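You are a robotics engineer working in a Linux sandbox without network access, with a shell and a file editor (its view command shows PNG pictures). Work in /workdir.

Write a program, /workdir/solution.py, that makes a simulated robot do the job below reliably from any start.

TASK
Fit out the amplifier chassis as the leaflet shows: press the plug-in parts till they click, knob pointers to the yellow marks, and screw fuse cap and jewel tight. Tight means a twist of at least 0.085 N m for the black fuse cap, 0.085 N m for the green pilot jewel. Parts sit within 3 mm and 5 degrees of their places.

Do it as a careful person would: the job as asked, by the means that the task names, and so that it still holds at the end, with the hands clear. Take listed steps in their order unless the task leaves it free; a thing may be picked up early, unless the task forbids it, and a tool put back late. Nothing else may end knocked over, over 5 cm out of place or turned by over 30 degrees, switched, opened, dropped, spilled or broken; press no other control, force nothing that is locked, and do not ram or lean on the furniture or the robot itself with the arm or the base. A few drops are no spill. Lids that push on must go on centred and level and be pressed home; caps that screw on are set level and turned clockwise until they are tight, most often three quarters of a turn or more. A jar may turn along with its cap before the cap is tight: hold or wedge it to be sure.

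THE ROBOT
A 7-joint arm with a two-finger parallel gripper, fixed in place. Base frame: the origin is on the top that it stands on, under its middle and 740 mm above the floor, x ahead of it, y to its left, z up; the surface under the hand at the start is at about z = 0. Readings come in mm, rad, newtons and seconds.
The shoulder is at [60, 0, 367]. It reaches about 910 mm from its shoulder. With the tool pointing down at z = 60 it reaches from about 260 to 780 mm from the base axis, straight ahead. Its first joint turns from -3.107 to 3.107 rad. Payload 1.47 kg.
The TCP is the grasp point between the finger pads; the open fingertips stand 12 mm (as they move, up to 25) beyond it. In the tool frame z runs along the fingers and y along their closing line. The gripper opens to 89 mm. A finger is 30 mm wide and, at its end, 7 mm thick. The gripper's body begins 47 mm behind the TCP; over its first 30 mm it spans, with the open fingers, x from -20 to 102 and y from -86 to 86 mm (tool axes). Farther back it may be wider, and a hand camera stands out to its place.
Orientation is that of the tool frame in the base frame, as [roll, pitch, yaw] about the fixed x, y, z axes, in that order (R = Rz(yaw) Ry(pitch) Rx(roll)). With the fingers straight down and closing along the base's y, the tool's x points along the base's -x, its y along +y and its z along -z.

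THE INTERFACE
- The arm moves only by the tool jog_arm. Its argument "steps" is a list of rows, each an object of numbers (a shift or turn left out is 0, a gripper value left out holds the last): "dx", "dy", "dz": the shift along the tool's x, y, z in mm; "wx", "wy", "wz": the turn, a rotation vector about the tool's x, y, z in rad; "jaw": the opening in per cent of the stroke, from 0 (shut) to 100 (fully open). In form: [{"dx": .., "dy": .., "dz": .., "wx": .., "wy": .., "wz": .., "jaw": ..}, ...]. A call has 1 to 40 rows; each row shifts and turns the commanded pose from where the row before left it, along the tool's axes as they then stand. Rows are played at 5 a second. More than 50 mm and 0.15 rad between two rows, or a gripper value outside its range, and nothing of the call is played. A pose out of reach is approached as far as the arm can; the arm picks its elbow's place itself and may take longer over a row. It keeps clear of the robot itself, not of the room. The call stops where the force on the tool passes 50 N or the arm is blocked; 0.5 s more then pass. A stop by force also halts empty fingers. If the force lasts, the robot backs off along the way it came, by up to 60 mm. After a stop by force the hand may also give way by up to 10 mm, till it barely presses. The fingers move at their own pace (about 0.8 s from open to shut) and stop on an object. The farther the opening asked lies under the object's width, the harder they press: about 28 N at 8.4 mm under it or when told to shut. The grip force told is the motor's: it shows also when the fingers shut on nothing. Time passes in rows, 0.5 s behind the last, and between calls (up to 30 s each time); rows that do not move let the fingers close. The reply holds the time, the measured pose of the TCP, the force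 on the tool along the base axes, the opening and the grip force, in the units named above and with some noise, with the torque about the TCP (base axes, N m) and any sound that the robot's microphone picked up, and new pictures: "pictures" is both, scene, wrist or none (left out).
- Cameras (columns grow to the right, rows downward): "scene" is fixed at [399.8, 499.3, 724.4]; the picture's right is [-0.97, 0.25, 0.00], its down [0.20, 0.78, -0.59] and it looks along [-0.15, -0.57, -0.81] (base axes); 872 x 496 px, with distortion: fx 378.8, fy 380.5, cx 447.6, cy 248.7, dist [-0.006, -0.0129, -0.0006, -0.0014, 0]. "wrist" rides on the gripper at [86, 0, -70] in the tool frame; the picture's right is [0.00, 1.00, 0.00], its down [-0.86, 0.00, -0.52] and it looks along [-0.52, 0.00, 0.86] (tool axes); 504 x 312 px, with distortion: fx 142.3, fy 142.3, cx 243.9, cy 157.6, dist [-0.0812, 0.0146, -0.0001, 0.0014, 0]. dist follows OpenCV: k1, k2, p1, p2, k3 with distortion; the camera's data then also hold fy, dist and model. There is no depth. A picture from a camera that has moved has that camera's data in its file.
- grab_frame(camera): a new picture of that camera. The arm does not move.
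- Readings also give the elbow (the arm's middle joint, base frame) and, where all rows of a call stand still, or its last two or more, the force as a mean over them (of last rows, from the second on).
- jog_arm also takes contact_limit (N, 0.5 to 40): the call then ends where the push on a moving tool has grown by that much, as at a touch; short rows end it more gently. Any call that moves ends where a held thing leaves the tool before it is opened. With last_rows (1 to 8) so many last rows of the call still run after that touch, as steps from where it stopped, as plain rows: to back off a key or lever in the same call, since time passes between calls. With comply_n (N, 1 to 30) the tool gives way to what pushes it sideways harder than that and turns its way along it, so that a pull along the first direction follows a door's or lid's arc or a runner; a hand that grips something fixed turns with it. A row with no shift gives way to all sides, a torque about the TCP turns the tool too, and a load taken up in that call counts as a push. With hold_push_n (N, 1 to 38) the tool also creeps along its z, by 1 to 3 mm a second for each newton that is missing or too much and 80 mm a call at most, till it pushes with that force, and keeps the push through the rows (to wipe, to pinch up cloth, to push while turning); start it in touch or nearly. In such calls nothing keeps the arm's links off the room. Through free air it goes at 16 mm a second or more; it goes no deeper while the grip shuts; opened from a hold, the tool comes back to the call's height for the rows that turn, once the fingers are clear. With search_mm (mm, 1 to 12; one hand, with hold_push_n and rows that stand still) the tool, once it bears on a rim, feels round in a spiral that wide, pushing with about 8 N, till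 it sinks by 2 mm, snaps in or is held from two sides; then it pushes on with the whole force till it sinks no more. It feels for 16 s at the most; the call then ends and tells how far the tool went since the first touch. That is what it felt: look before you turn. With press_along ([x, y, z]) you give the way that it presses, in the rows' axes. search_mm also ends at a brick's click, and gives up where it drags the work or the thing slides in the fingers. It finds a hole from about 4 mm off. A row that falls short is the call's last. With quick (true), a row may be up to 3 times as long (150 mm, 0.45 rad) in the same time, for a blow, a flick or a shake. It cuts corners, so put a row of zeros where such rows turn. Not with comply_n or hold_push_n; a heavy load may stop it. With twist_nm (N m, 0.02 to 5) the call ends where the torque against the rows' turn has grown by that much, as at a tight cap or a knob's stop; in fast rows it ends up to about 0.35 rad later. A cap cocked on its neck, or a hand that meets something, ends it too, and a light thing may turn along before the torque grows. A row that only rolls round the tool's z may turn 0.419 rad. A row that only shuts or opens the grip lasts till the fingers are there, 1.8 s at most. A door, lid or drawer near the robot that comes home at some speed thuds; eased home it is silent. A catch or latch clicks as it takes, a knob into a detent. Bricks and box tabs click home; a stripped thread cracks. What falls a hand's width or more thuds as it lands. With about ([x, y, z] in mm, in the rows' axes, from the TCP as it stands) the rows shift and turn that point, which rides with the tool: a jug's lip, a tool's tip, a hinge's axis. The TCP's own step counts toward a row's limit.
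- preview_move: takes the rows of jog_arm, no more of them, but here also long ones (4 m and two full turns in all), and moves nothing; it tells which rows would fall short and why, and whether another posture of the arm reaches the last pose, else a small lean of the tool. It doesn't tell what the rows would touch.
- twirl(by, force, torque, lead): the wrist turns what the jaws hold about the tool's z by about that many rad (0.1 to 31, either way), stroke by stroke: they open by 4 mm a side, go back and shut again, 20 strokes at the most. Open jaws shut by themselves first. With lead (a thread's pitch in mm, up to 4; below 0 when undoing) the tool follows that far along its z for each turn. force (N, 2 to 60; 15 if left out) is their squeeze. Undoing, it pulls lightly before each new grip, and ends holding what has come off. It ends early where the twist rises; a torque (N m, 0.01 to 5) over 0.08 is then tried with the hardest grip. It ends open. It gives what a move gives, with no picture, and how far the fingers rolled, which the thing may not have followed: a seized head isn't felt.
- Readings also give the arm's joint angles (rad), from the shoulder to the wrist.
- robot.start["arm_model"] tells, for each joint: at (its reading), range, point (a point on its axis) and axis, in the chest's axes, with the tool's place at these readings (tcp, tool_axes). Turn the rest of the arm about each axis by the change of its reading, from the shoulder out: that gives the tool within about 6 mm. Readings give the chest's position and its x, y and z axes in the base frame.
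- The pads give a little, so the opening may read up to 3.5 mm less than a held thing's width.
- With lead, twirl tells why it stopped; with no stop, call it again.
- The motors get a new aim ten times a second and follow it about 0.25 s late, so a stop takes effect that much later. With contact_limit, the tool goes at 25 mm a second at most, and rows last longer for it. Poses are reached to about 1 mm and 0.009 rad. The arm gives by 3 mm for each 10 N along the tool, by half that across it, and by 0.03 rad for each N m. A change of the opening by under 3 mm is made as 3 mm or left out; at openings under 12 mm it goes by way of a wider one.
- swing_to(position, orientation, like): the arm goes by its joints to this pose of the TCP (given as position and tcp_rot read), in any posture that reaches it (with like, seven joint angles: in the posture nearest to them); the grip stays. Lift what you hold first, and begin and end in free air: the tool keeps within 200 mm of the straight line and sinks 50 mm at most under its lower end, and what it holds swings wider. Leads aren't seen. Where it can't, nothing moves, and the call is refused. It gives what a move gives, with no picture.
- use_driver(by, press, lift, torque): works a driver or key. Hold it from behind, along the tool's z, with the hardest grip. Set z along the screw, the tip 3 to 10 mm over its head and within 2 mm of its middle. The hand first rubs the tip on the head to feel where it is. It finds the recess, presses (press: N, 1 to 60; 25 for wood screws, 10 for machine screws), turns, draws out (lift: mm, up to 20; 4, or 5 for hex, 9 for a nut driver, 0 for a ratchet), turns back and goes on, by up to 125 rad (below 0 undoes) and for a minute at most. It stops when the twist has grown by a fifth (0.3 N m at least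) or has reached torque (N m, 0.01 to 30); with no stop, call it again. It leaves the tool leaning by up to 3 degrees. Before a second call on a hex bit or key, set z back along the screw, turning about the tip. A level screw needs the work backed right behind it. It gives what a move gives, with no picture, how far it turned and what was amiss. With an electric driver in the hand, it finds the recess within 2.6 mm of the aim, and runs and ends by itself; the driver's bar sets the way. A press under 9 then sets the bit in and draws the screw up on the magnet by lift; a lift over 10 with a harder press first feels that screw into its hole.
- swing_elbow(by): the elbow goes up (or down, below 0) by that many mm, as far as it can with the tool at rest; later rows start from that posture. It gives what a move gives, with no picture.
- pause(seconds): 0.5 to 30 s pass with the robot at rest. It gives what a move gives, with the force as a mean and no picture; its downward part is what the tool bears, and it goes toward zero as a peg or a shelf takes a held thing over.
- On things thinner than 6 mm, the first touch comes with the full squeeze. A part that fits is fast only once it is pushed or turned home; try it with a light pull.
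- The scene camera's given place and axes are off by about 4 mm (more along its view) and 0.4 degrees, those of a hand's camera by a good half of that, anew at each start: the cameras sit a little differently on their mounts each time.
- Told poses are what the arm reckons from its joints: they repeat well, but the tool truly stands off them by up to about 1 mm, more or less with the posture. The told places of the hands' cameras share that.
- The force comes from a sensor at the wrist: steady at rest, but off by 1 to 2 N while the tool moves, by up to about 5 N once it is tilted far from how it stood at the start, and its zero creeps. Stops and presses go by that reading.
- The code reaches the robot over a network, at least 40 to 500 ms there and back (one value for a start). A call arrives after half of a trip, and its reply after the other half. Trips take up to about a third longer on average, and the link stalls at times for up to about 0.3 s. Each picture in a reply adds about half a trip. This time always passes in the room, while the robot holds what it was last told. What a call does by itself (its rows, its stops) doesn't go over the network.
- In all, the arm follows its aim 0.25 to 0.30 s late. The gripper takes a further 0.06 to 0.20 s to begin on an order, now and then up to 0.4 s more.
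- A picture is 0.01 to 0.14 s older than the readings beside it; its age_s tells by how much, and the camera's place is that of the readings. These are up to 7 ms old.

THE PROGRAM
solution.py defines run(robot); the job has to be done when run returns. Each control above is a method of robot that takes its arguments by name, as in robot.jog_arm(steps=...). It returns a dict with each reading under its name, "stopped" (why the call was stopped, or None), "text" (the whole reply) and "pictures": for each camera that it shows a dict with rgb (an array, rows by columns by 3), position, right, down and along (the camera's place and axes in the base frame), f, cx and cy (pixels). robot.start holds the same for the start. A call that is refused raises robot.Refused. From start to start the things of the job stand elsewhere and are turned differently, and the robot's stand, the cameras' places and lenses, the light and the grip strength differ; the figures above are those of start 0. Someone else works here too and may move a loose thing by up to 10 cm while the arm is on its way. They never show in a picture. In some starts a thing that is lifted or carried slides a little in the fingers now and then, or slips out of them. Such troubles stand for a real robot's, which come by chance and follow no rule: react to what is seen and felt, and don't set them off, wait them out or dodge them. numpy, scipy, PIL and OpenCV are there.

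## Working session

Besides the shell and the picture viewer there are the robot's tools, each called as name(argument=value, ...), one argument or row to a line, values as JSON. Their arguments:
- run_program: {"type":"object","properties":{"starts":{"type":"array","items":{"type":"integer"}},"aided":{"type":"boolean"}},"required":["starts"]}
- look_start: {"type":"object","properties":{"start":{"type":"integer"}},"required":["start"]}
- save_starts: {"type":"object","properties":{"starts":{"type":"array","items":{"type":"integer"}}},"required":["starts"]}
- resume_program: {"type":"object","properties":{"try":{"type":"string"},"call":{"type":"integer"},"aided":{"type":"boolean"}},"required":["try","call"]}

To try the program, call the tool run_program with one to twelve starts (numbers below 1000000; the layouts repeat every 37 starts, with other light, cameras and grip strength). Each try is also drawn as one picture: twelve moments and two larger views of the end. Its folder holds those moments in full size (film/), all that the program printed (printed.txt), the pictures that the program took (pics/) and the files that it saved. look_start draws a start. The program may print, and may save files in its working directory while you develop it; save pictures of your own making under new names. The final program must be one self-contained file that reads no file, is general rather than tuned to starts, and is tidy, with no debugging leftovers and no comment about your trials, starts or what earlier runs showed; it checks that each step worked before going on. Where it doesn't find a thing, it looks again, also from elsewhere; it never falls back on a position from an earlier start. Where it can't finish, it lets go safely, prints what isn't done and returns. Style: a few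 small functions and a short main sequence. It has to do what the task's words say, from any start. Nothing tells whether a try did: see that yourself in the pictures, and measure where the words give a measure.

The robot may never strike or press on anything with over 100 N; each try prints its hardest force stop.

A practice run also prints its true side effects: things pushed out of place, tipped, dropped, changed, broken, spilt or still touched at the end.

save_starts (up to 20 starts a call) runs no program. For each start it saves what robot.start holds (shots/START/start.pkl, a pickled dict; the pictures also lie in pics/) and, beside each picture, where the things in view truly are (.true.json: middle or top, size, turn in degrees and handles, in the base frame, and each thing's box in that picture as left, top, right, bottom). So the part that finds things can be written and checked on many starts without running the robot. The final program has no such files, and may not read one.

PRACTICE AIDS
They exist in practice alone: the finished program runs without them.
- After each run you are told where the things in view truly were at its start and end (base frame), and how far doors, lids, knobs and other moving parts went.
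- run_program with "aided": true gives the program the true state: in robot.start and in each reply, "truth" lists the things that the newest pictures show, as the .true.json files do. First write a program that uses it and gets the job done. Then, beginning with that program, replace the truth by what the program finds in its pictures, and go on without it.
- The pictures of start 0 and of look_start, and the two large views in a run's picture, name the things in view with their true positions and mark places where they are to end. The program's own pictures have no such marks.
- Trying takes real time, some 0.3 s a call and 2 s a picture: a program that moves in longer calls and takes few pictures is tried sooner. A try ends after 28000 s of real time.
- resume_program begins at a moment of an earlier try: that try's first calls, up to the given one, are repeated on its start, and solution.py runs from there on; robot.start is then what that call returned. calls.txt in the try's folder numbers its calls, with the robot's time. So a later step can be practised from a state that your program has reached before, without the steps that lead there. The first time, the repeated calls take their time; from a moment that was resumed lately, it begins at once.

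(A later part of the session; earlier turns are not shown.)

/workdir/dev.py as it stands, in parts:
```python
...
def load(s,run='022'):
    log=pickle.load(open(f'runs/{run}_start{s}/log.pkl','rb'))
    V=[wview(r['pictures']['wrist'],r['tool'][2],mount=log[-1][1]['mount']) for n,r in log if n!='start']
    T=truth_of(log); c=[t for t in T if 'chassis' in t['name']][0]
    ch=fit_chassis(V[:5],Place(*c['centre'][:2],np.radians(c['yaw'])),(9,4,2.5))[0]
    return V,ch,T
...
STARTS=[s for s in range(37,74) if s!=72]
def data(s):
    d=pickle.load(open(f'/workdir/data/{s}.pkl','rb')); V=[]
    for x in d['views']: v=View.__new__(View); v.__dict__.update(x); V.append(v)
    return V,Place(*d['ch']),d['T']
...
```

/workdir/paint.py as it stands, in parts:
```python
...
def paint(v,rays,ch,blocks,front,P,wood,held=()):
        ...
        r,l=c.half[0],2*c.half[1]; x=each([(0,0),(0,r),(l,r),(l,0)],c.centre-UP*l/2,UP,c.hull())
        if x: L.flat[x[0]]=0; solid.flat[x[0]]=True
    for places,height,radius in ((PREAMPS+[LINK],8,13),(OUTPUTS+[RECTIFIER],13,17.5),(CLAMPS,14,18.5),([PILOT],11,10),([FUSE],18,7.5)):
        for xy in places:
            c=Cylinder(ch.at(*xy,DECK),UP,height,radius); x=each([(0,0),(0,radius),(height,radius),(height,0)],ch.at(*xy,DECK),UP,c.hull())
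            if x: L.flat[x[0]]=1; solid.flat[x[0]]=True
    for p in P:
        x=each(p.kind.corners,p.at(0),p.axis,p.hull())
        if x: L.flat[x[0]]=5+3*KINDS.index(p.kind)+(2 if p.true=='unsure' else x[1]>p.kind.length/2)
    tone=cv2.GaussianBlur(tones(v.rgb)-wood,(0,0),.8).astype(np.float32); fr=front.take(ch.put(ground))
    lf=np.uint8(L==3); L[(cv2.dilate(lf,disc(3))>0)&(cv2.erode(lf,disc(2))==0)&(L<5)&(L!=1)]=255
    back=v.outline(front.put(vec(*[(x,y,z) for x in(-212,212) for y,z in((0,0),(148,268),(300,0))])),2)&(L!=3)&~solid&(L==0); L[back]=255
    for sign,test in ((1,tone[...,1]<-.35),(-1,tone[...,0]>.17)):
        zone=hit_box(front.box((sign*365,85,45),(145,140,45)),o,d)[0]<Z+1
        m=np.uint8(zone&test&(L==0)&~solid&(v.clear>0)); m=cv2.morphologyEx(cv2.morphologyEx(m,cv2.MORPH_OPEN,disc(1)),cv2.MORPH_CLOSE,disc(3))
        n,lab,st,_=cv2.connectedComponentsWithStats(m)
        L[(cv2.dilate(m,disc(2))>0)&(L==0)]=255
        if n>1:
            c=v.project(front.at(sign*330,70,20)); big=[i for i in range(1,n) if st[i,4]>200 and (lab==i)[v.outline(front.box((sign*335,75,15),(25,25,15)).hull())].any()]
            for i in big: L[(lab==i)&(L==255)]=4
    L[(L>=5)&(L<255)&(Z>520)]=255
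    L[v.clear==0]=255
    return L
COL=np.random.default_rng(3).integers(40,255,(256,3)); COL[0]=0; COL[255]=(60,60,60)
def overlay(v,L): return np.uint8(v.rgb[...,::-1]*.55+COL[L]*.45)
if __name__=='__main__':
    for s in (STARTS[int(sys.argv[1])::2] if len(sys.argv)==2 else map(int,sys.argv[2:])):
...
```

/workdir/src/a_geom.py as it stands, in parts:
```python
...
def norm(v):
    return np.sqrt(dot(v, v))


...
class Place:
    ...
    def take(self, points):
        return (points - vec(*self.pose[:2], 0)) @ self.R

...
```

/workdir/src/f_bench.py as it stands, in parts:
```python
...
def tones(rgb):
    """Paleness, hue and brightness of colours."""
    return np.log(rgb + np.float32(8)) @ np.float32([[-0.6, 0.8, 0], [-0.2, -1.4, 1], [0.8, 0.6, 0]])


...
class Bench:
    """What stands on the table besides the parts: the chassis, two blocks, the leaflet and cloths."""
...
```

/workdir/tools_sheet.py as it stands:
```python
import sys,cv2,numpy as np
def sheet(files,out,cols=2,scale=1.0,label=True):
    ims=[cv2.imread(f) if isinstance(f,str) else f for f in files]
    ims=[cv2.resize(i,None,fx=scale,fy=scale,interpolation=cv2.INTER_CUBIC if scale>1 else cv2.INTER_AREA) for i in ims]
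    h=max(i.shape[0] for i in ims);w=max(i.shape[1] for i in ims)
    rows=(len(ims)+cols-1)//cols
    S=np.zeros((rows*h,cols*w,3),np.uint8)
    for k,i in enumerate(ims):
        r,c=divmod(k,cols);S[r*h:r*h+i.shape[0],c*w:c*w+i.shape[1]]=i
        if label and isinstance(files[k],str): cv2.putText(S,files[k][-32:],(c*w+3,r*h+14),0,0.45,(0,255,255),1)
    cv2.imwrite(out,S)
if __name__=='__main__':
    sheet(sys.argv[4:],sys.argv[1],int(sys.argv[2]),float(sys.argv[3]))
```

View /workdir/v/a.png

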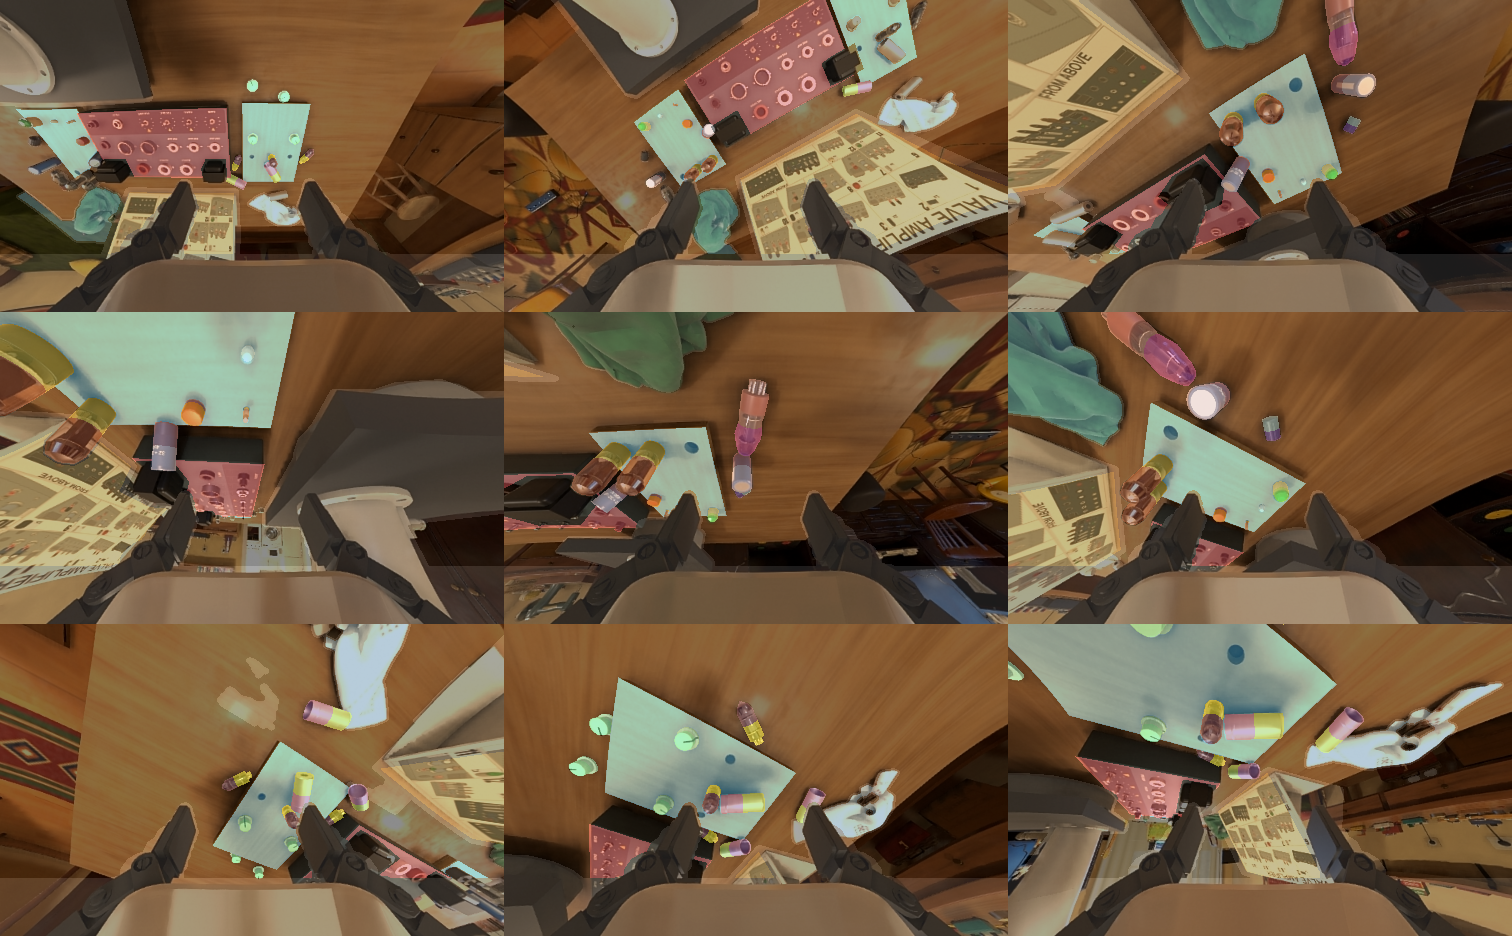

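```bash
cd /workdir; python3 - <<'E'
s=open('paint.py').read()
s=s.replace("""            for i in big: L[(lab==i)&(L==255)]=4""","""            for i in big:
                hull=np.zeros_like(m); cv2.fillConvexPoly(hull,cv2.convexHull(np.argwhere(lab==i)[:,::-1].astype(np.int32)),1)
                L[(hull>0)&(L==0)&~solid&((np.abs(tone[...,0])>.07)|(tone[...,2]<-.4))]=255; L[(lab==i)&(L==255)]=4""")
open('paint.py','w').write(s)
E
export OMP_NUM_THREADS=1 OPENBLAS_NUM_THREADS=1; (python3 paint.py 0 & python3 paint.py 1; wait)
cat > net.py <<'E'
import numpy as np,cv2,sys,time,pickle,glob
cv2.setNumThreads(1)
f4=np.float32
NK=11; NC=5+NK
TONES=f4([[-0.6, 0.8, 0], [-0.2, -1.4, 1], [0.8, 0.6, 0]])
def features(rgb):
    t=np.log((rgb+f4(8))/128)@(TONES*f4([2,4,1.5])); return t+f4([1.2,0,0])
def patches(t):
    t=np.pad(t,((1,1),(1,1),(0,0)),'edge'); H,W=t.shape[0]//2-1,t.shape[1]//2-1
    return np.ascontiguousarray(np.lib.stride_tricks.sliding_window_view(t,(4,4),(0,1))[::2,::2].reshape(H,W,48).transpose(2,0,1))
def dw(x,k):
    y=np.empty_like(x)
    for c in range(len(x)): cv2.filter2D(x[c],-1,k[c],dst=y[c],borderType=cv2.BORDER_CONSTANT)
    return y
def dw_grad(x,g):
    C,H,W=x.shape; xf=x.reshape(C,-1); gf=g.reshape(C,-1); out=np.empty((C,9),f4); n=H*W; m=W+1
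    gm=gf[:,None,m:n-m]
    for i,(a,b) in enumerate([(a,b) for a in(-1,0,1) for b in(-1,0,1)]):
        o=a*W+b; out[:,i]=np.matmul(gm,xf[:,m+o:n-m+o,None])[:,0,0]
    return out.reshape(C,3,3)
def rs(x,size,interp):
    y=np.empty((len(x),size[1],size[0]),f4)
    for c in range(len(x)): cv2.resize(x[c],size,dst=y[c],interpolation=interp)
    return y
UPK=f4([.25,.75,.75,.25])
def up_T(g):
    return np.stack([cv2.sepFilter2D(c,-1,UPK,UPK,anchor=(1,1),borderType=cv2.BORDER_REPLICATE)[::2,::2] for c in g])
def pw(W,x): return (W@x.reshape(len(x),-1)).reshape(len(W),*x.shape[1:])
def init(C,plan,rng):
    P={'s':rng.normal(size=(C,48))*.1,'sb':np.zeros(C),'h':rng.normal(size=(NC+1,C))*.05,'hb':np.zeros(NC+1)}
    P['hb'][0]=2
    for i,op in enumerate(plan):
        if op=='b':
            k=rng.normal(size=(C,3,3))*.25; k[:,1,1]+=.5
            P[f'k{i}']=k; P[f'w{i}']=rng.normal(size=(C,C))*.6/np.sqrt(C); P[f'b{i}']=np.zeros(C)
    return {k:v.astype(f4) for k,v in P.items()}
# block: x += dw(relu(W x + b))
def forward(P,plan,rgb,keep=None):
    p=patches(features(rgb)); x=pw(P['s'],p)+P['sb'][:,None,None]; stack=[]
    if keep is not None: keep.append(p)
    for i,op in enumerate(plan):
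        if op=='b':
            a=pw(P[f'w{i}'],x); a+=P[f'b{i}'][:,None,None]; np.maximum(a,0,out=a)
            if keep is not None: keep.append((x,a))
            y=dw(a,P[f'k{i}']); y+=x; x=y
        elif op=='d': stack.append(x); x=rs(x,(x.shape[2]//2,x.shape[1]//2),cv2.INTER_AREA)
        else: s=stack.pop(); x=rs(x,s.shape[:0:-1],cv2.INTER_LINEAR); x+=s; x*=f4(.5)
    if keep is not None: keep.append(x)
    return pw(P['h'],x)+P['hb'][:,None,None]
def fl(x): return x.reshape(len(x),-1)
def backward(P,plan,keep,g):
    G={}; x=keep.pop(); G['h']=fl(g)@fl(x).T; G['hb']=fl(g).sum(1); g=pw(P['h'].T,g); stack=[]
    for i in range(len(plan)-1,-1,-1):
        op=plan[i]
        if op=='b':
            x,a=keep.pop(); G[f'k{i}']=dw_grad(a,g); ga=dw(g,np.ascontiguousarray(P[f'k{i}'][:,::-1,::-1])); ga*=a>0
            G[f'w{i}']=fl(ga)@fl(x).T; G[f'b{i}']=fl(ga)@np.ones(ga[0].size,f4); y=pw(P[f'w{i}'].T,ga); y+=g; g=y
        elif op=='u': g*=f4(.5); stack.append(g); g=up_T(g)
        else: s=stack.pop(); g=rs(g*f4(.25),s.shape[:0:-1],cv2.INTER_NEAREST); g+=s
    G['s']=fl(g)@fl(keep.pop()).T; G['sb']=fl(g).sum(1); return G
CLS=np.full(256,NC); CLS[:5]=np.arange(5); CLS[5:5+3*NK]=5+np.arange(3*NK)//3
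UPN=np.zeros(256,f4); UPN[5:5+3*NK]=np.tile([-1,1,0],NK)
WT=np.r_[f4([1,.7,.7,.5,.7]),f4([2,2,2,3,3,3,6,4,6,4,3]),0].astype(f4)
UW=np.r_[np.zeros(5),f4([1,1,1,2,2.5,1,0,3,1,1,2]),0].astype(f4)
class Data:
    def __init__(s,files):
        s.X=[np.load(f,mmap_mode='r') for f in files]; s.spots=[[] for _ in range(NK+1)]; rng=np.random.default_rng(0)
        for a,X in enumerate(s.X):
            for b in range(len(X)):
                L=CLS[X[b,::2,::2,3]]
                for k in range(NK+1):
                    idx=np.flatnonzero(L==5+k) if k<NK else np.flatnonzero(L<NC)
                    n=int(np.sqrt(len(idx))/3+.5) if k<NK else 12
                    if len(idx): s.spots[k]+=[(a,b,2*(i%252),2*(i//252)) for i in rng.choice(idx,n)]
        s.spots=[np.array(x,np.int16) for x in s.spots]; s.p=f4([1.2,1,1,2.5,2.5,.5,.7,1.5,.7,.5,1.2,2.5]); s.p/=s.p.sum()
    def batch(s,rng,n=4,size=80):
        I=np.empty((n*size,n*size,3),f4); L=np.empty((n*size,n*size),np.uint8)
        for j,k in enumerate(rng.choice(NK+1,n*n,p=s.p)):
            a,b,x,y=s.spots[k][rng.integers(len(s.spots[k]))].tolist(); X=s.X[a][b]
            t=rng.uniform(0,6.283); z=np.exp(rng.normal()*.13); A=z*np.array([[np.cos(t),-np.sin(t)],[np.sin(t),np.cos(t)]])*[rng.choice([-1,1]),1]
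            if rng.random()<.4: A=np.round(A/z/1.414+1e-6) if abs(np.abs(np.round(A/z/1.414+1e-6)).sum()-2)<.1 else A
            o=np.round(np.array([x,y])+rng.normal(size=2)*9-A@[size/2,size/2]); M=np.c_[A,o]
            im=cv2.warpAffine(X,M,(size,size),flags=cv2.INTER_CUBIC|cv2.WARP_INVERSE_MAP,borderMode=cv2.BORDER_REPLICATE)[...,:3].astype(f4)
            lab=cv2.warpAffine(X,M,(size,size),flags=cv2.INTER_NEAREST|cv2.WARP_INVERSE_MAP,borderValue=(0,0,0,255))[...,3]
            if rng.random()<.2: im=cv2.GaussianBlur(im,(0,0),rng.uniform(.4,.9))
            im=(im/128)**f4(np.exp(rng.normal()*.07))*f4(128*np.exp(rng.normal()*.13+rng.normal(size=3)*.035))
            if rng.random()<.4: im+=rng.standard_normal(im.shape,f4)*f4(rng.uniform(0,3.5))
            r,c=j//n*size,j%n*size; I[r:r+size,c:c+size]=im; L[r:r+size,c:c+size]=lab
            L[r:r+2,c:c+size]=L[r+size-2:r+size,c:c+size]=L[r:r+size,c:c+2]=L[r:r+size,c+size-2:c+size]=255
        return np.clip(I,0,255),L
def loss(z,L):
    H,W=z.shape[1:]; n=H*W; T=np.zeros((NC+1,n),f4); col=np.arange(n); uw=np.zeros(n,f4); ut=np.zeros(n,f4)
    for a in(0,1):
        for b in(0,1):
            l=L[a::2,b::2].ravel(); c=CLS[l]; T[c,col]+=f4(.25); u=UPN[l]; w=UW[c]*np.abs(u)*f4(.25); uw+=w; ut+=w*u
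    w=(WT@T)*(T[NC]==0); T=T[:NC]; zz=fl(z); e=zz[:NC]-zz[:NC].max(0); p=np.exp(e); sp=p.sum(0); p/=sp
    l1=float(((np.log(sp)-np.einsum('ij,ij->j',T,e))*w).sum()); g=np.empty((NC+1,n),f4); np.subtract(p,T,out=g[:NC]); g[:NC]*=w
    th=np.tanh(zz[NC]); g[NC]=th*uw-ut; l2=float((uw*np.logaddexp(zz[NC],-zz[NC])-ut*zz[NC]).sum())
    g*=f4(1/n); return l1/n,l2/n,g.reshape(z.shape),p,T,w
SCALE=48
def quant(P): return {k:(np.clip(np.round(v*SCALE),-127,127)/SCALE).astype(f4) for k,v in P.items()}
if __name__=='__main__':
    name,C,plan,steps,lr=sys.argv[1],int(sys.argv[2]),sys.argv[3],int(sys.argv[4]),float(sys.argv[5]); opt=dict(a.split('=') for a in sys.argv[6:])
    files=sorted(glob.glob('data/*_xy.npy')); hold=[f for f in files if f.split('/')[1].split('_')[0] in opt.get('hold','46,53,59,64').split(',')]
    D=Data([f for f in files if f not in hold]); rng=np.random.default_rng(int(opt.get('seed',0)))
    val=[]
    if hold: DV=Data(hold); r2=np.random.default_rng(5); val=[(lambda I,L:(I.astype(np.uint8),L))(*DV.batch(r2)) for _ in range(40)]
    P=pickle.load(open(opt['from'],'rb'))[0] if 'from' in opt else init(C,plan,rng); print(sum(v.size for v in P.values()),'weights',flush=True)
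    m={k:0*v for k,v in P.items()}; v2={k:0*v for k,v in P.items()}; t0=time.time(); acc=np.zeros(2); every=max(steps//10,50)
    for it in range(1,steps+1):
        Q=quant(P) if it>steps*.9 else P
        I,L=D.batch(rng); keep=[]; z=forward(Q,plan,I,keep); l1,l2,g,*_=loss(z,L); G=backward(Q,plan,keep,g); acc+=(l1,l2)
        gn=np.sqrt(sum(float((x*x).sum()) for x in G.values())); avg=gn if it==1 else .98*avg+.02*min(gn,2*avg); clip=min(1,1.5*avg/gn)
        rate=lr*min(it/300,1)*(.01+.99*min(1,(1-it/steps)/.7))
        for k in P:
            m[k]=.9*m[k]+.1*clip*G[k]; v2[k]=.99*v2[k]+.01*(clip*G[k])**2
            P[k]-=f4(rate)*((m[k]/(1-.9**it))/(np.sqrt(v2[k]/(1-.99**it))+1e-8)+f4(.01)*P[k]).astype(f4); np.clip(P[k],-127/SCALE,127/SCALE,out=P[k])
        if it%every==0:
            vl=np.zeros(2); inter=np.zeros(NC); uni=np.zeros(NC)+1e-9
            for I,L in val:
                a,b,_,p,T,w=loss(forward(Q,plan,I),L); vl+=(a,b); ok=w>0; h=(p.argmax(0)==np.arange(NC)[:,None])&ok; t=(T.argmax(0)==np.arange(NC)[:,None])&ok; inter+=(h&t).sum(1); uni+=(h|t).sum(1)
            print(it,round(time.time()-t0),(acc/every).round(3),(vl/max(len(val),1)).round(3),(100*inter/uni).round().astype(int),flush=True); acc[:]=0
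            pickle.dump((Q if it==steps else P,plan),open(f'data/{name}.net','wb'))
E
timeout 200 python3 net.py t 24 bbdbbdbbbubbubb 500 .005 | cut -c1-150
```

```text
10577 weights
50 3 [2.288 0.179] [2.001 0.181] [42  0  2  0  0  1  0  0  0  7  0  0  0  0  0  0]
100 5 [1.744 0.177] [1.552 0.176] [46  0 35  0  0  5  0 35  1 21 30  0  5  0 18  0]
150 8 [1.411 0.168] [1.386 0.17 ] [48  9 47  0  2  0  1 34  6 23 46  0  4  0 21  0]
200 11 [1.326 0.173] [1.382 0.17 ] [47 14 26  0  0  0  0 44 11 28 51  0  3  0 21  0]
250 13 [1.272 0.168] [1.345 0.169] [48  5 34  0 14 11  0 45 16 25 22  0 13  0 25  3]
300 16 [1.252 0.171] [1.324 0.169] [50  8 40  0 32  5  3 35 17 29 66  0  9  0 31  3]
350 18 [1.177 0.164] [1.321 0.167] [51  8 40  0 18  8  3 42 16 32 63  0 17  0 29  8]
400 21 [1.112 0.165] [1.225 0.169] [53 16 46  0 22  5  0 47 19 30 52  0 20  0 28  4]
450 24 [1.027 0.161] [1.199 0.171] [53 33 44  0 35 10  3 58 20 33 69  0 22  1 32 12]
500 27 [1.041 0.168] [1.154 0.171] [54 29 48  0 47 10  6 60 21 35 66  0 21  1 44 11]
```

```bash
cd /workdir; export OMP_NUM_THREADS=1 OPENBLAS_NUM_THREADS=1; nohup python3 net.py a24 24 bbdbbdbbdbbububub 20000 .008 > /tmp/a24.log 2>&1 &
cd /workdir; export OMP_NUM_THREADS=1 OPENBLAS_NUM_THREADS=1; nohup python3 net.py a32 32 bdbbdbbbubbub 20000 .008 > /tmp/a32.log 2>&1 &
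cd /workdir; cat exp8.py | cut -c1-220; sleep 240; cat /tmp/a24.log /tmp/a32.log; free -m
```

```text
def upright(x,part,spot,solids):
    arm=x.arm; k=part.kind; op=k.width+12; t0=time.process_time()
    gp,gR,gc=grips(k,np.radians([30,37,45,53,60]))
    own=Part(k,UP*k.length/2).solids(); g0=np.minimum(hand_gap(gp,gR,op,[TABLE]),hand_gap(gp,gR,op,own)+0)
    ok=g0>2; gp,gR,gc,g0=gp[ok],gR[ok],gc[ok],g0[ok]
    F=frame(part.axis,UP); p=part.at(0)+gp@F.T; R=F@gR
    gap=np.minimum(hand_gap(p,R,op,solids+[TABLE]),g0); cost=gc+np.maximum(5-gap,0)*.5+100*(gap<2)
    print('cands',len(gp),(gap>2).sum(),round(time.process_time()-t0,2))
    for i in np.argsort(cost)[:40]:
        if cost[i]>50: raise Trouble('no plan')
        back=p[i]-25*R[i][:,2]; q,c=arm.posture_for([over(back,R[i],op),(back,R[i]),(p[i],R[i])],solids,op)
        best=[]
        if q is None: continue
        for a in np.arange(12)*np.pi/6:
            p2,R2=spot+turn(2,a)@gp[i],turn(2,a)@gR[i]
            if hand_gap(p2[None],R2[None],op,solids)[0]<8: continue
            q2,c2=arm.posture_for([over(p2+UP*30,R2,op),(p2,R2),(p2-25*R2[:,2],R2)],solids,op)
            if q2 is not None: best.append((c2,a,q2,p2,R2))
        if best: break
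    else: raise Trouble('no plan')
    c2,a,q2,p2,R2=min(best,key=lambda b:b[0])
    print(k.name,'lean',np.degrees(np.arccos(-gR[i][2,2])).round(),'tip',gp[i]+gR[i][:,2]*24.7,'cost',gc[i].round(2),'gap',gap[i].round(1),'cam up',R[i][2,0]>0)
    arm.jaws(op); arm.swing(q,x.solids); arm.line(back,R[i],rest=1); x.shot('pre'); arm.line(p[i],R[i],step=5,contact_limit=5); x.say('at')
    arm.jaws(max(k.width-12,0)); x.say('grip'); x.shot('grip'); arm.line(p[i]+UP*15,R[i],step=5); arm.line(*over(p[i]+UP*30,R[i],op)); x.shot('up')
    arm.swing(q2,x.solids); arm.line(p2+UP*12,R2,rest=1); arm.line(p2-UP*8,R2,step=1.5,contact_limit=2); print('touch dz',arm.p-p2,arm.force); x.shot('set')
    arm.jaws(op); x.shot('open'); arm.line(p2-25*R2[:,2],R2,step=6); arm.line(*over(p2-25*R2[:,2],R2,op)); x.shot('left')

def lay(x,part,spot,head):
    arm=x.arm; k=part.kind; op=k.width+12; a=np.arctan2(part.axis[1],part.axis[0])
    arm.jaws(op); p=vec(*part.middle[:2],part.middle[2]-k.radius+3+24.7); R=x.over(p,[a,a+np.pi]); arm.line(p+UP*30,R); arm.line(p,R,step=5,contact_limit=5)
    arm.jaws(k.width-12); x.say('grip'); arm.line(p+UP*150,R); off=np.arctan2(R[1,0],R[0,0])-a
    p2=vec(*spot[:2],3+24.7); R=x.over(p2,[head+off]); arm.line(p2+UP*12,R,rest=1); arm.line(p2-UP*8,R,step=1.5,contact_limit=2); arm.jaws(op); arm.line(p2+UP*150,R)
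    return Part(k,vec(*spot[:2],k.radius),heading(head))
def run(robot):
    x=X(robot); arm=x.arm; x.setup([311.1049, 176.1433, 4.7615],[0.1516, 0.9133, -0.0113, -0.0028, -0.0, -0.0034]); W=x.ch.at
    x.solids[0]=Box(W(0,0,60),(560,250,65),x.ch.R)
    cy=[x.ch.pose[2],x.ch.pose[2]+np.pi]
    def hard(p):
        arm.jaws(0); R=x.over(p,cy); arm.line(p+UP*8,R); arm.line(p-UP*8,R,step=1,contact_limit=2); z=arm.p[2]; out=[]
        for k in range(20):
            arm.jog([{'dz':1},{}]); out.append(arm.reply.get('heard',''))
            if arm.force[2]>44 or arm.reply['stopped']: break
        print('top',round(z-24.8,1),'under load',round(arm.p[2]-24.8,1),arm.force,''.join(out)); arm.jog([{'dz':-10}]*3); arm.line(p+UP*110,R)
    hard(W(85,-70,77.5+24.8)); hard(W(22,-4,114+24.8)); hard(W(-100,-2,117+24.8)); hard(W(152,-70,84+24.8))
    arm.jaws(8); p=W(-45,-69.8,55+24.8); R=x.over(p,cy); arm.line(p+UP*25,R,rest=1); arm.line(p+UP*25,R); arm.line(p-UP*8,R,step=1,contact_limit=2); print('nut',arm.p[2]-24.8); arm.line(p+UP*130,R)
    arm.jaws(34); p=W(-100,-69.6,75-11+24.7); R=x.over(p,cy); arm.line(p,R); arm.jaws(10); arm.line(p,turn(2,np.radians(-29))@R,rest=1); arm.jaws(34); arm.line(p+UP*110)
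    hard(W(-100,-69.6,75+24.8))
    solids=[Box(W(0,0,52),(190,100,52),x.ch.R),Box((290,490,9),(125,80,9)),Box((290,-130,9),(125,80,9)),Box((600,180,130),(110,215,135)),Box((590,-200,50),(120,110,50))]
    solids+=Part(CAPACITOR,vec(240,-281,31)).solids()+Part(OUTPUT_VALVE,vec(382,-73,53)).solids()+Part(OUTPUT_VALVE,vec(382,-130,53)).solids()+Part(CAN,vec(382,433,50)).solids()+Part(LINK_PLUG,vec(257,-73,24)).solids()
    pre=lay(x,Part(PREAMP_VALVE,vec(449,465,10.5),heading(np.radians(32))),vec(200,680,0),np.pi)
    cap=lay(x,Part(FUSE_CAP,vec(274.5,-143,28.3),heading(np.radians(57))),vec(250,-400,0),np.pi)
    for part,spot in ((pre,vec(30,540,0)),(cap,vec(330,-390,0)),(Part(CAN,vec(476,641,14.4),heading(np.radians(-64))),vec(40,420,0))):
        try: upright(x,part,spot,solids); x.look(spot+vec(40,0,140),spot+UP*20,'check')
        except Trouble as e: print(part.kind.name,e)
    x.save()
10577 weights
2000 78 [1.026 0.166] [0.839 0.164] [60 48 56  9 38 31 33 75 29 44 75 14 41 16 49 30]
4000 154 [0.75  0.159] [0.767 0.165] [63 41 60 30 49 33 44 75 33 46 77 19 60 28 55 35]
6000 229 [0.683 0.157] [0.688 0.164] [67 53 64 21 48 34 43 79 34 45 77 13 67 25 60 37]
14225 weights
2000 84 [1.01  0.164] [0.905 0.174] [62 52 59  3 33 26 31 73 25 40 62 14 53 16 41 17]
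4000 166 [0.731 0.154] [0.755 0.18 ] [65 50 60 30 38 42 48 72 33 46 76 22 55 31 40 30]
               total        used        free      shared  buff/cache   available
Mem:            3984         532        2158          13        1533        3452
Swap:              0           0           0
```

```bash
cd /workdir; pkill -f net.py; cat > /tmp/gc.py <<'E'
import sys; sys.path.insert(0,'/workdir')
from net import *
rng=np.random.default_rng(0); plan='bdbdbubub'; P=init(12,plan,rng); D=Data(['data/37_xy.npy']); I,L=D.batch(rng)
keep=[]; z=forward(P,plan,I,keep); l1,l2,g,*_=loss(z,L); G=backward(P,plan,keep,g)
for k in P:
    d=G[k]/np.linalg.norm(G[k]); e=.01; v=[]
    for s in(1,-1): Q=dict(P); Q[k]=P[k]+f4(s*e)*d; v.append(sum(loss(forward(Q,plan,I),L)[:2]))
    print(k,round((v[0]-v[1])/2/e/np.linalg.norm(G[k]),2),end='; ')
from paint import COL
cv2.imwrite('v/a.png',cv2.resize(np.hstack([I[...,::-1],I[...,::-1]*.6+.4*COL[L]]).astype(np.uint8),None,fx=2,fy=2))
E
python3 /tmp/gc.py
```

```text
s 1.0; sb 1.0; h 1.0; hb 1.0; k0 1.0; w0 1.0; b0 1.0; k2 1.01; w2 1.0; b2 1.0; k4 1.0; w4 1.0; b4 1.0; k6 1.01; w6 1.0; b6 1.0; k8 1.0; w8 1.0; b8 1.0; 
```

View /workdir/v/a.png

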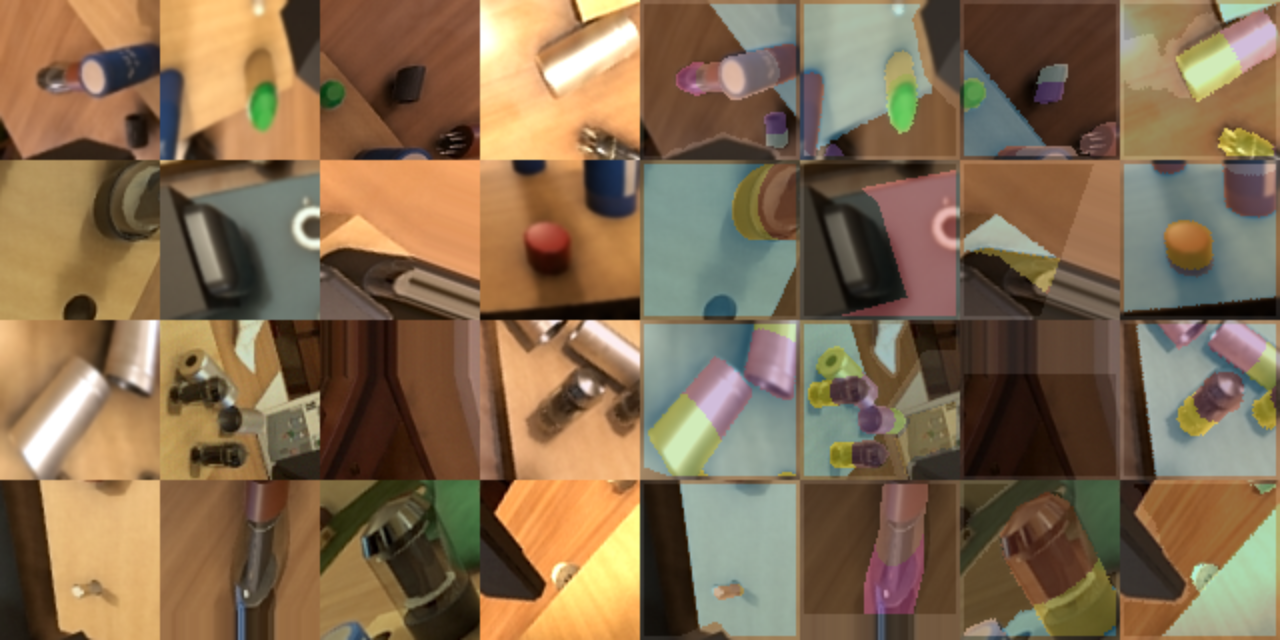

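```bash
cd /workdir; python3 - <<'E'
from dev import *
W=[];M=[]
for s in STARTS[::2]:
    V,ch,T=data(s); W.append(Bench(V[1:],ch).wood); M.append(np.median(np.concatenate([tones(v.rgb[:200:4,::4]).reshape(-1,3) for v in V[:2]]),0))
W=np.array(W);M=np.array(M); print(W.mean(0),W.std(0).round(3).tolist(),(W-M).std(0).round(3).tolist())
s=open('net.py').read()
s=s.replace("im=(im/128)**f4(np.exp(rng.normal()*.07))*f4(128*np.exp(rng.normal()*.13+rng.normal(size=3)*.035))","im=(im/128)**f4(np.exp(rng.normal()*.04))*f4(128*np.exp(rng.normal()*.1+rng.normal()*f4([.03,0,-.03])+rng.normal(size=3)*.008))")
s=s.replace("f4([2,4,1.5])","f4([2,6,1.5])")
a=s.index("        for k in P:\n            m[k]=.9"); b=s.index("        if it%every==0")
s=s[:a]+'''        for k,bk in groups:
            g=G[k].reshape(len(G[k]),-1)*f4(clip)
            if bk: g=np.c_[g,G[bk]*f4(clip)]
            st=S.setdefault(k,dict(m=0*g,v=0*g,L=0,R=0,QL=np.eye(len(g),dtype=f4),QR=np.eye(g.shape[1],dtype=f4)))
            st['L']=.98*st['L']+.02*g@g.T; st['R']=.98*st['R']+.02*g.T@g; st['m']=.93*st['m']+.07*g
            if it==1: st['QL']=np.linalg.eigh(st['L'])[1]; st['QR']=np.linalg.eigh(st['R'])[1]
            elif it%10==0:
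                for side,ax in(('L',0),('R',1)):
                    Q0=st['Q'+side]; o=np.argsort(-np.einsum('ij,ik,kj->j',Q0,st[side],Q0)); st['v']=np.take(st['v'],o,ax); st['Q'+side]=np.linalg.qr((st[side]+1e-12*np.eye(len(Q0),dtype=f4))@Q0[:,o])[0]
            QL,QR=st['QL'],st['QR']; st['v']=.99*st['v']+.01*(QL.T@g@QR)**2
            u=(QL@((QL.T@st['m']@QR/(1-.93**it))/(np.sqrt(st['v']/(1-.99**it))+1e-8))@QR.T*rate*(it>1)).astype(f4)
            if bk: P[bk]-=u[:,-1]; u=u[:,:-1]
            P[k]-=u.reshape(P[k].shape)+f4(.01*rate)*P[k]
        for k in P: np.clip(P[k],-127/SCALE,127/SCALE,out=P[k])
'''+s[b:]
s=s.replace("m={k:0*v for k,v in P.items()}; v2={k:0*v for k,v in P.items()};","S={}; groups=[('s','sb'),('h','hb')]+[(k,'b'+k[1:] if k[0]=='w' else None) for k in P if k[0] in'wk'];")
open('net.py','w').write(s)
E
export OMP_NUM_THREADS=1 OPENBLAS_NUM_THREADS=1; (python3 net.py t1 24 bbdbbdbbdbbububub 3000 .006 > /tmp/o1 2>&1 & python3 net.py t2 24 bbdbbdbbdbbububub 3000 .015 > /tmp/o2 2>&1; wait); tail -n 4 /tmp/o1 /tmp/o2
```

```text
[-0.65 -0.01  4.75] [0.04699999839067459, 0.01899999938905239, 0.14399999380111694] [0.06700000166893005, 0.006000000052154064, 0.057999998331069946]
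==> /tmp/o1 <==
2100 89 [0.464 0.147] [0.567 0.158] [73 57 72 43 58 42 52 79 46 58 83 24 67 37 64 47]
2400 101 [0.437 0.147] [0.548 0.169] [74 53 73 38 52 45 54 79 46 56 86 24 59 42 62 57]
2700 114 [0.419 0.147] [0.539 0.16 ] [75 43 75 36 57 43 52 79 46 59 86 27 63 41 65 56]
3000 126 [0.42  0.146] [0.549 0.158] [74 52 74 44 59 39 49 78 46 57 86 27 65 42 63 53]

==> /tmp/o2 <==
2100 88 [0.488 0.147] [0.61  0.158] [72 60 69 44 56 40 55 77 44 57 78 26 64 39 54 36]
2400 101 [0.45  0.146] [0.541 0.173] [74 59 72 43 51 45 53 77 48 53 85 26 68 42 59 59]
2700 113 [0.424 0.147] [0.525 0.159] [76 45 76 45 59 46 52 78 49 60 87 29 65 43 63 57]
3000 125 [0.404 0.142] [0.518 0.159] [76 48 75 44 60 45 52 78 50 60 87 29 70 42 64 57]
```

```bash
cd /workdir; sed -i "s/(2 if p.true=='unsure' else x\[1\]>p.kind.length\/2)/(2 if p.true=='unsure' else np.where(x[1]<.2*p.kind.length,0,np.where(x[1]>.8*p.kind.length,1,2)))/" paint.py; sed -i "s/f4(\[1,1,1,2,2.5,1,0,3,1,1,2\])/f4([1.5,1.5,1.5,4,5,1,0,7,1,1,3])/" net.py; grep -c "where(x\[1\]" paint.py; export OMP_NUM_THREADS=1 OPENBLAS_NUM_THREADS=1; (python3 paint.py 0 & python3 paint.py 1; wait); nohup python3 net.py a24 24 bbdbbdbbdbbububub 30000 .01 > /tmp/a24.log 2>&1 &
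sleep 100; cd /workdir; export OMP_NUM_THREADS=1 OPENBLAS_NUM_THREADS=1; nohup python3 net.py a32 32 bdbbdbbbdbubbubb 25000 .01 > /tmp/a32.log 2>&1 &
sleep 1
```

```text
1
```

```bash
sleep 570; cat /tmp/a24.log /tmp/a32.log
```

```text
10577 weights
3000 114 [0.643 0.119] [0.696 0.139] [71 53 69 42 43 20 36 78 40 52 80 20 63 36 43 41]
6000 231 [0.473 0.101] [0.578 0.137] [76 52 78 39 48 42 39 75 47 59 78 29 53 43 61 51]
9000 347 [0.455 0.099] [0.545 0.123] [78 56 76 49 56 45 54 73 48 45 82 27 50 40 62 55]
12000 460 [0.429 0.096] [0.527 0.117] [77 47 78 45 60 45 56 75 48 58 82 28 69 45 53 59]
15000 580 [0.399 0.089] [0.479 0.114] [78 39 80 52 69 50 56 79 54 62 88 28 67 46 58 57]
18000 704 [0.37  0.086] [0.493 0.114] [78 53 79 53 61 52 57 79 56 55 83 35 65 48 63 59]
16913 weights
Traceback (most recent call last):
  File "/workdir/net.py", line 112, in <module>
    I,L=D.batch(rng); keep=[]; z=forward(Q,plan,I,keep); l1,l2,g,*_=loss(z,L); G=backward(Q,plan,keep,g); acc+=(l1,l2)
                                                                    ~~~~^^^^^
  File "/workdir/net.py", line 95, in loss
    l=L[a::2,b::2].ravel(); c=CLS[l]; T[c,col]+=f4(.25); u=UPN[l]; w=UW[c]*np.abs(u)*f4(.25); uw+=w; ut+=w*u
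                                      ~^^^^^^^
IndexError: shape mismatch: indexing arrays could not be broadcast together with shapes (25600,) (6400,) 
```

```bash
cd /workdir; tail -5 /tmp/a24.log; ls; ls src data | head -150; wc -l src/*.py *.py; ps aux | grep python | head
```

```text
9000 347 [0.455 0.099] [0.545 0.123] [78 56 76 49 56 45 54 73 48 45 82 27 50 40 62 55]
12000 460 [0.429 0.096] [0.527 0.117] [77 47 78 45 60 45 56 75 48 58 82 28 69 45 53 59]
15000 580 [0.399 0.089] [0.479 0.114] [78 39 80 52 69 50 56 79 54 62 88 28 67 46 58 57]
18000 704 [0.37  0.086] [0.493 0.114] [78 53 79 53 61 52 57 79 56 55 83 35 65 48 63 59]
21000 828 [0.342 0.083] [0.437 0.109] [80 59 81 56 69 54 60 81 57 60 85 36 73 49 64 61]
__pycache__
base0.py
cam0.py
data
dev.py
ends.py
exp1.py
exp10.py
exp11.py
exp2.py
exp3.py
exp4.py
exp5.py
exp6.py
exp7.py
exp8.py
exp9.py
explib.py
fix1.py
kin0.py
kin1.py
label.py
learn.py
lib0.py
m1.py
m2.py
m3.py
m4.py
m5.py
m6.py
mk.sh
net.py
old
paint.py
pics
prep.py
runs
shots
solution.py
spy.py
src
start0
t1.py
t2.py
t3.py
tools_dump.py
tools_sheet.py
v
data:
37.pkl
37_labels.pkl
37_xy.npy
38.pkl
38_labels.pkl
38_xy.npy
39.pkl
39_labels.pkl
39_xy.npy
40.pkl
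40_labels.pkl
40_xy.npy
41.pkl
41_labels.pkl
41_xy.npy
42.pkl
42_labels.pkl
42_xy.npy
43.pkl
43_labels.pkl
43_xy.npy
44.pkl
44_labels.pkl
44_xy.npy
45.pkl
45_labels.pkl
45_xy.npy
46.pkl
46_labels.pkl
46_xy.npy
47.pkl
47_labels.pkl
47_xy.npy
48.pkl
48_labels.pkl
48_xy.npy
49.pkl
49_labels.pkl
49_xy.npy
50.pkl
50_labels.pkl
50_xy.npy
51.pkl
51_labels.pkl
51_xy.npy
52.pkl
52_labels.pkl
52_xy.npy
53.pkl
53_labels.pkl
53_xy.npy
54.pkl
54_labels.pkl
54_xy.npy
55.pkl
55_labels.pkl
55_xy.npy
56.pkl
56_labels.pkl
56_xy.npy
57.pkl
57_labels.pkl
57_xy.npy
58.pkl
58_labels.pkl
58_xy.npy
59.pkl
59_labels.pkl
59_xy.npy
60.pkl
60_labels.pkl
60_xy.npy
61.pkl
61_labels.pkl
61_xy.npy
62.pkl
62_labels.pkl
62_xy.npy
63.pkl
63_labels.pkl
63_xy.npy
64.pkl
64_labels.pkl
64_xy.npy
65.pkl
65_labels.pkl
65_xy.npy
66.pkl
66_labels.pkl
66_xy.npy
67.pkl
67_labels.pkl
67_xy.npy
68.pkl
68_labels.pkl
68_xy.npy
69.pkl
69_labels.pkl
69_xy.npy
70.pkl
70_labels.pkl
70_xy.npy
71.pkl
71_labels.pkl
71_xy.npy
73.pkl
73_labels.pkl
73_xy.npy
a24.net
a32.net
t.net
t1.net
t2.net

src:
a_geom.py
b_arm.py
c_view.py
d_chassis.py
e_parts.py
f_bench.py
g_plan.py
g_sight.py
   148 src/a_geom.py
   191 src/b_arm.py
    71 src/c_view.py
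    92 src/d_chassis.py
   105 src/e_parts.py
    97 src/f_bench.py
    38 src/g_plan.py
   161 src/g_sight.py
    45 base0.py
    24 cam0.py
    61 dev.py
    23 ends.py
    35 exp1.py
    25 exp10.py
    44 exp11.py
    15 exp2.py
    15 exp3.py
    13 exp4.py
    22 exp5.py
    15 exp6.py
    46 exp7.py
    55 exp8.py
    16 exp9.py
    91 explib.py
    11 fix1.py
    37 kin0.py
    16 kin1.py
    23 label.py
    52 learn.py
   106 lib0.py
    24 m1.py
    17 m2.py
    56 m3.py
    11 m4.py
    10 m5.py
    19 m6.py
   134 net.py
    70 paint.py
    10 prep.py
   839 solution.py
    16 spy.py
     9 t1.py
    22 t2.py
    11 t3.py
    14 tools_dump.py
    13 tools_sheet.py
  2968 total
agent     5497  0.0  0.0   4320  2684 ?        S    23:42   0:00 grep python
```

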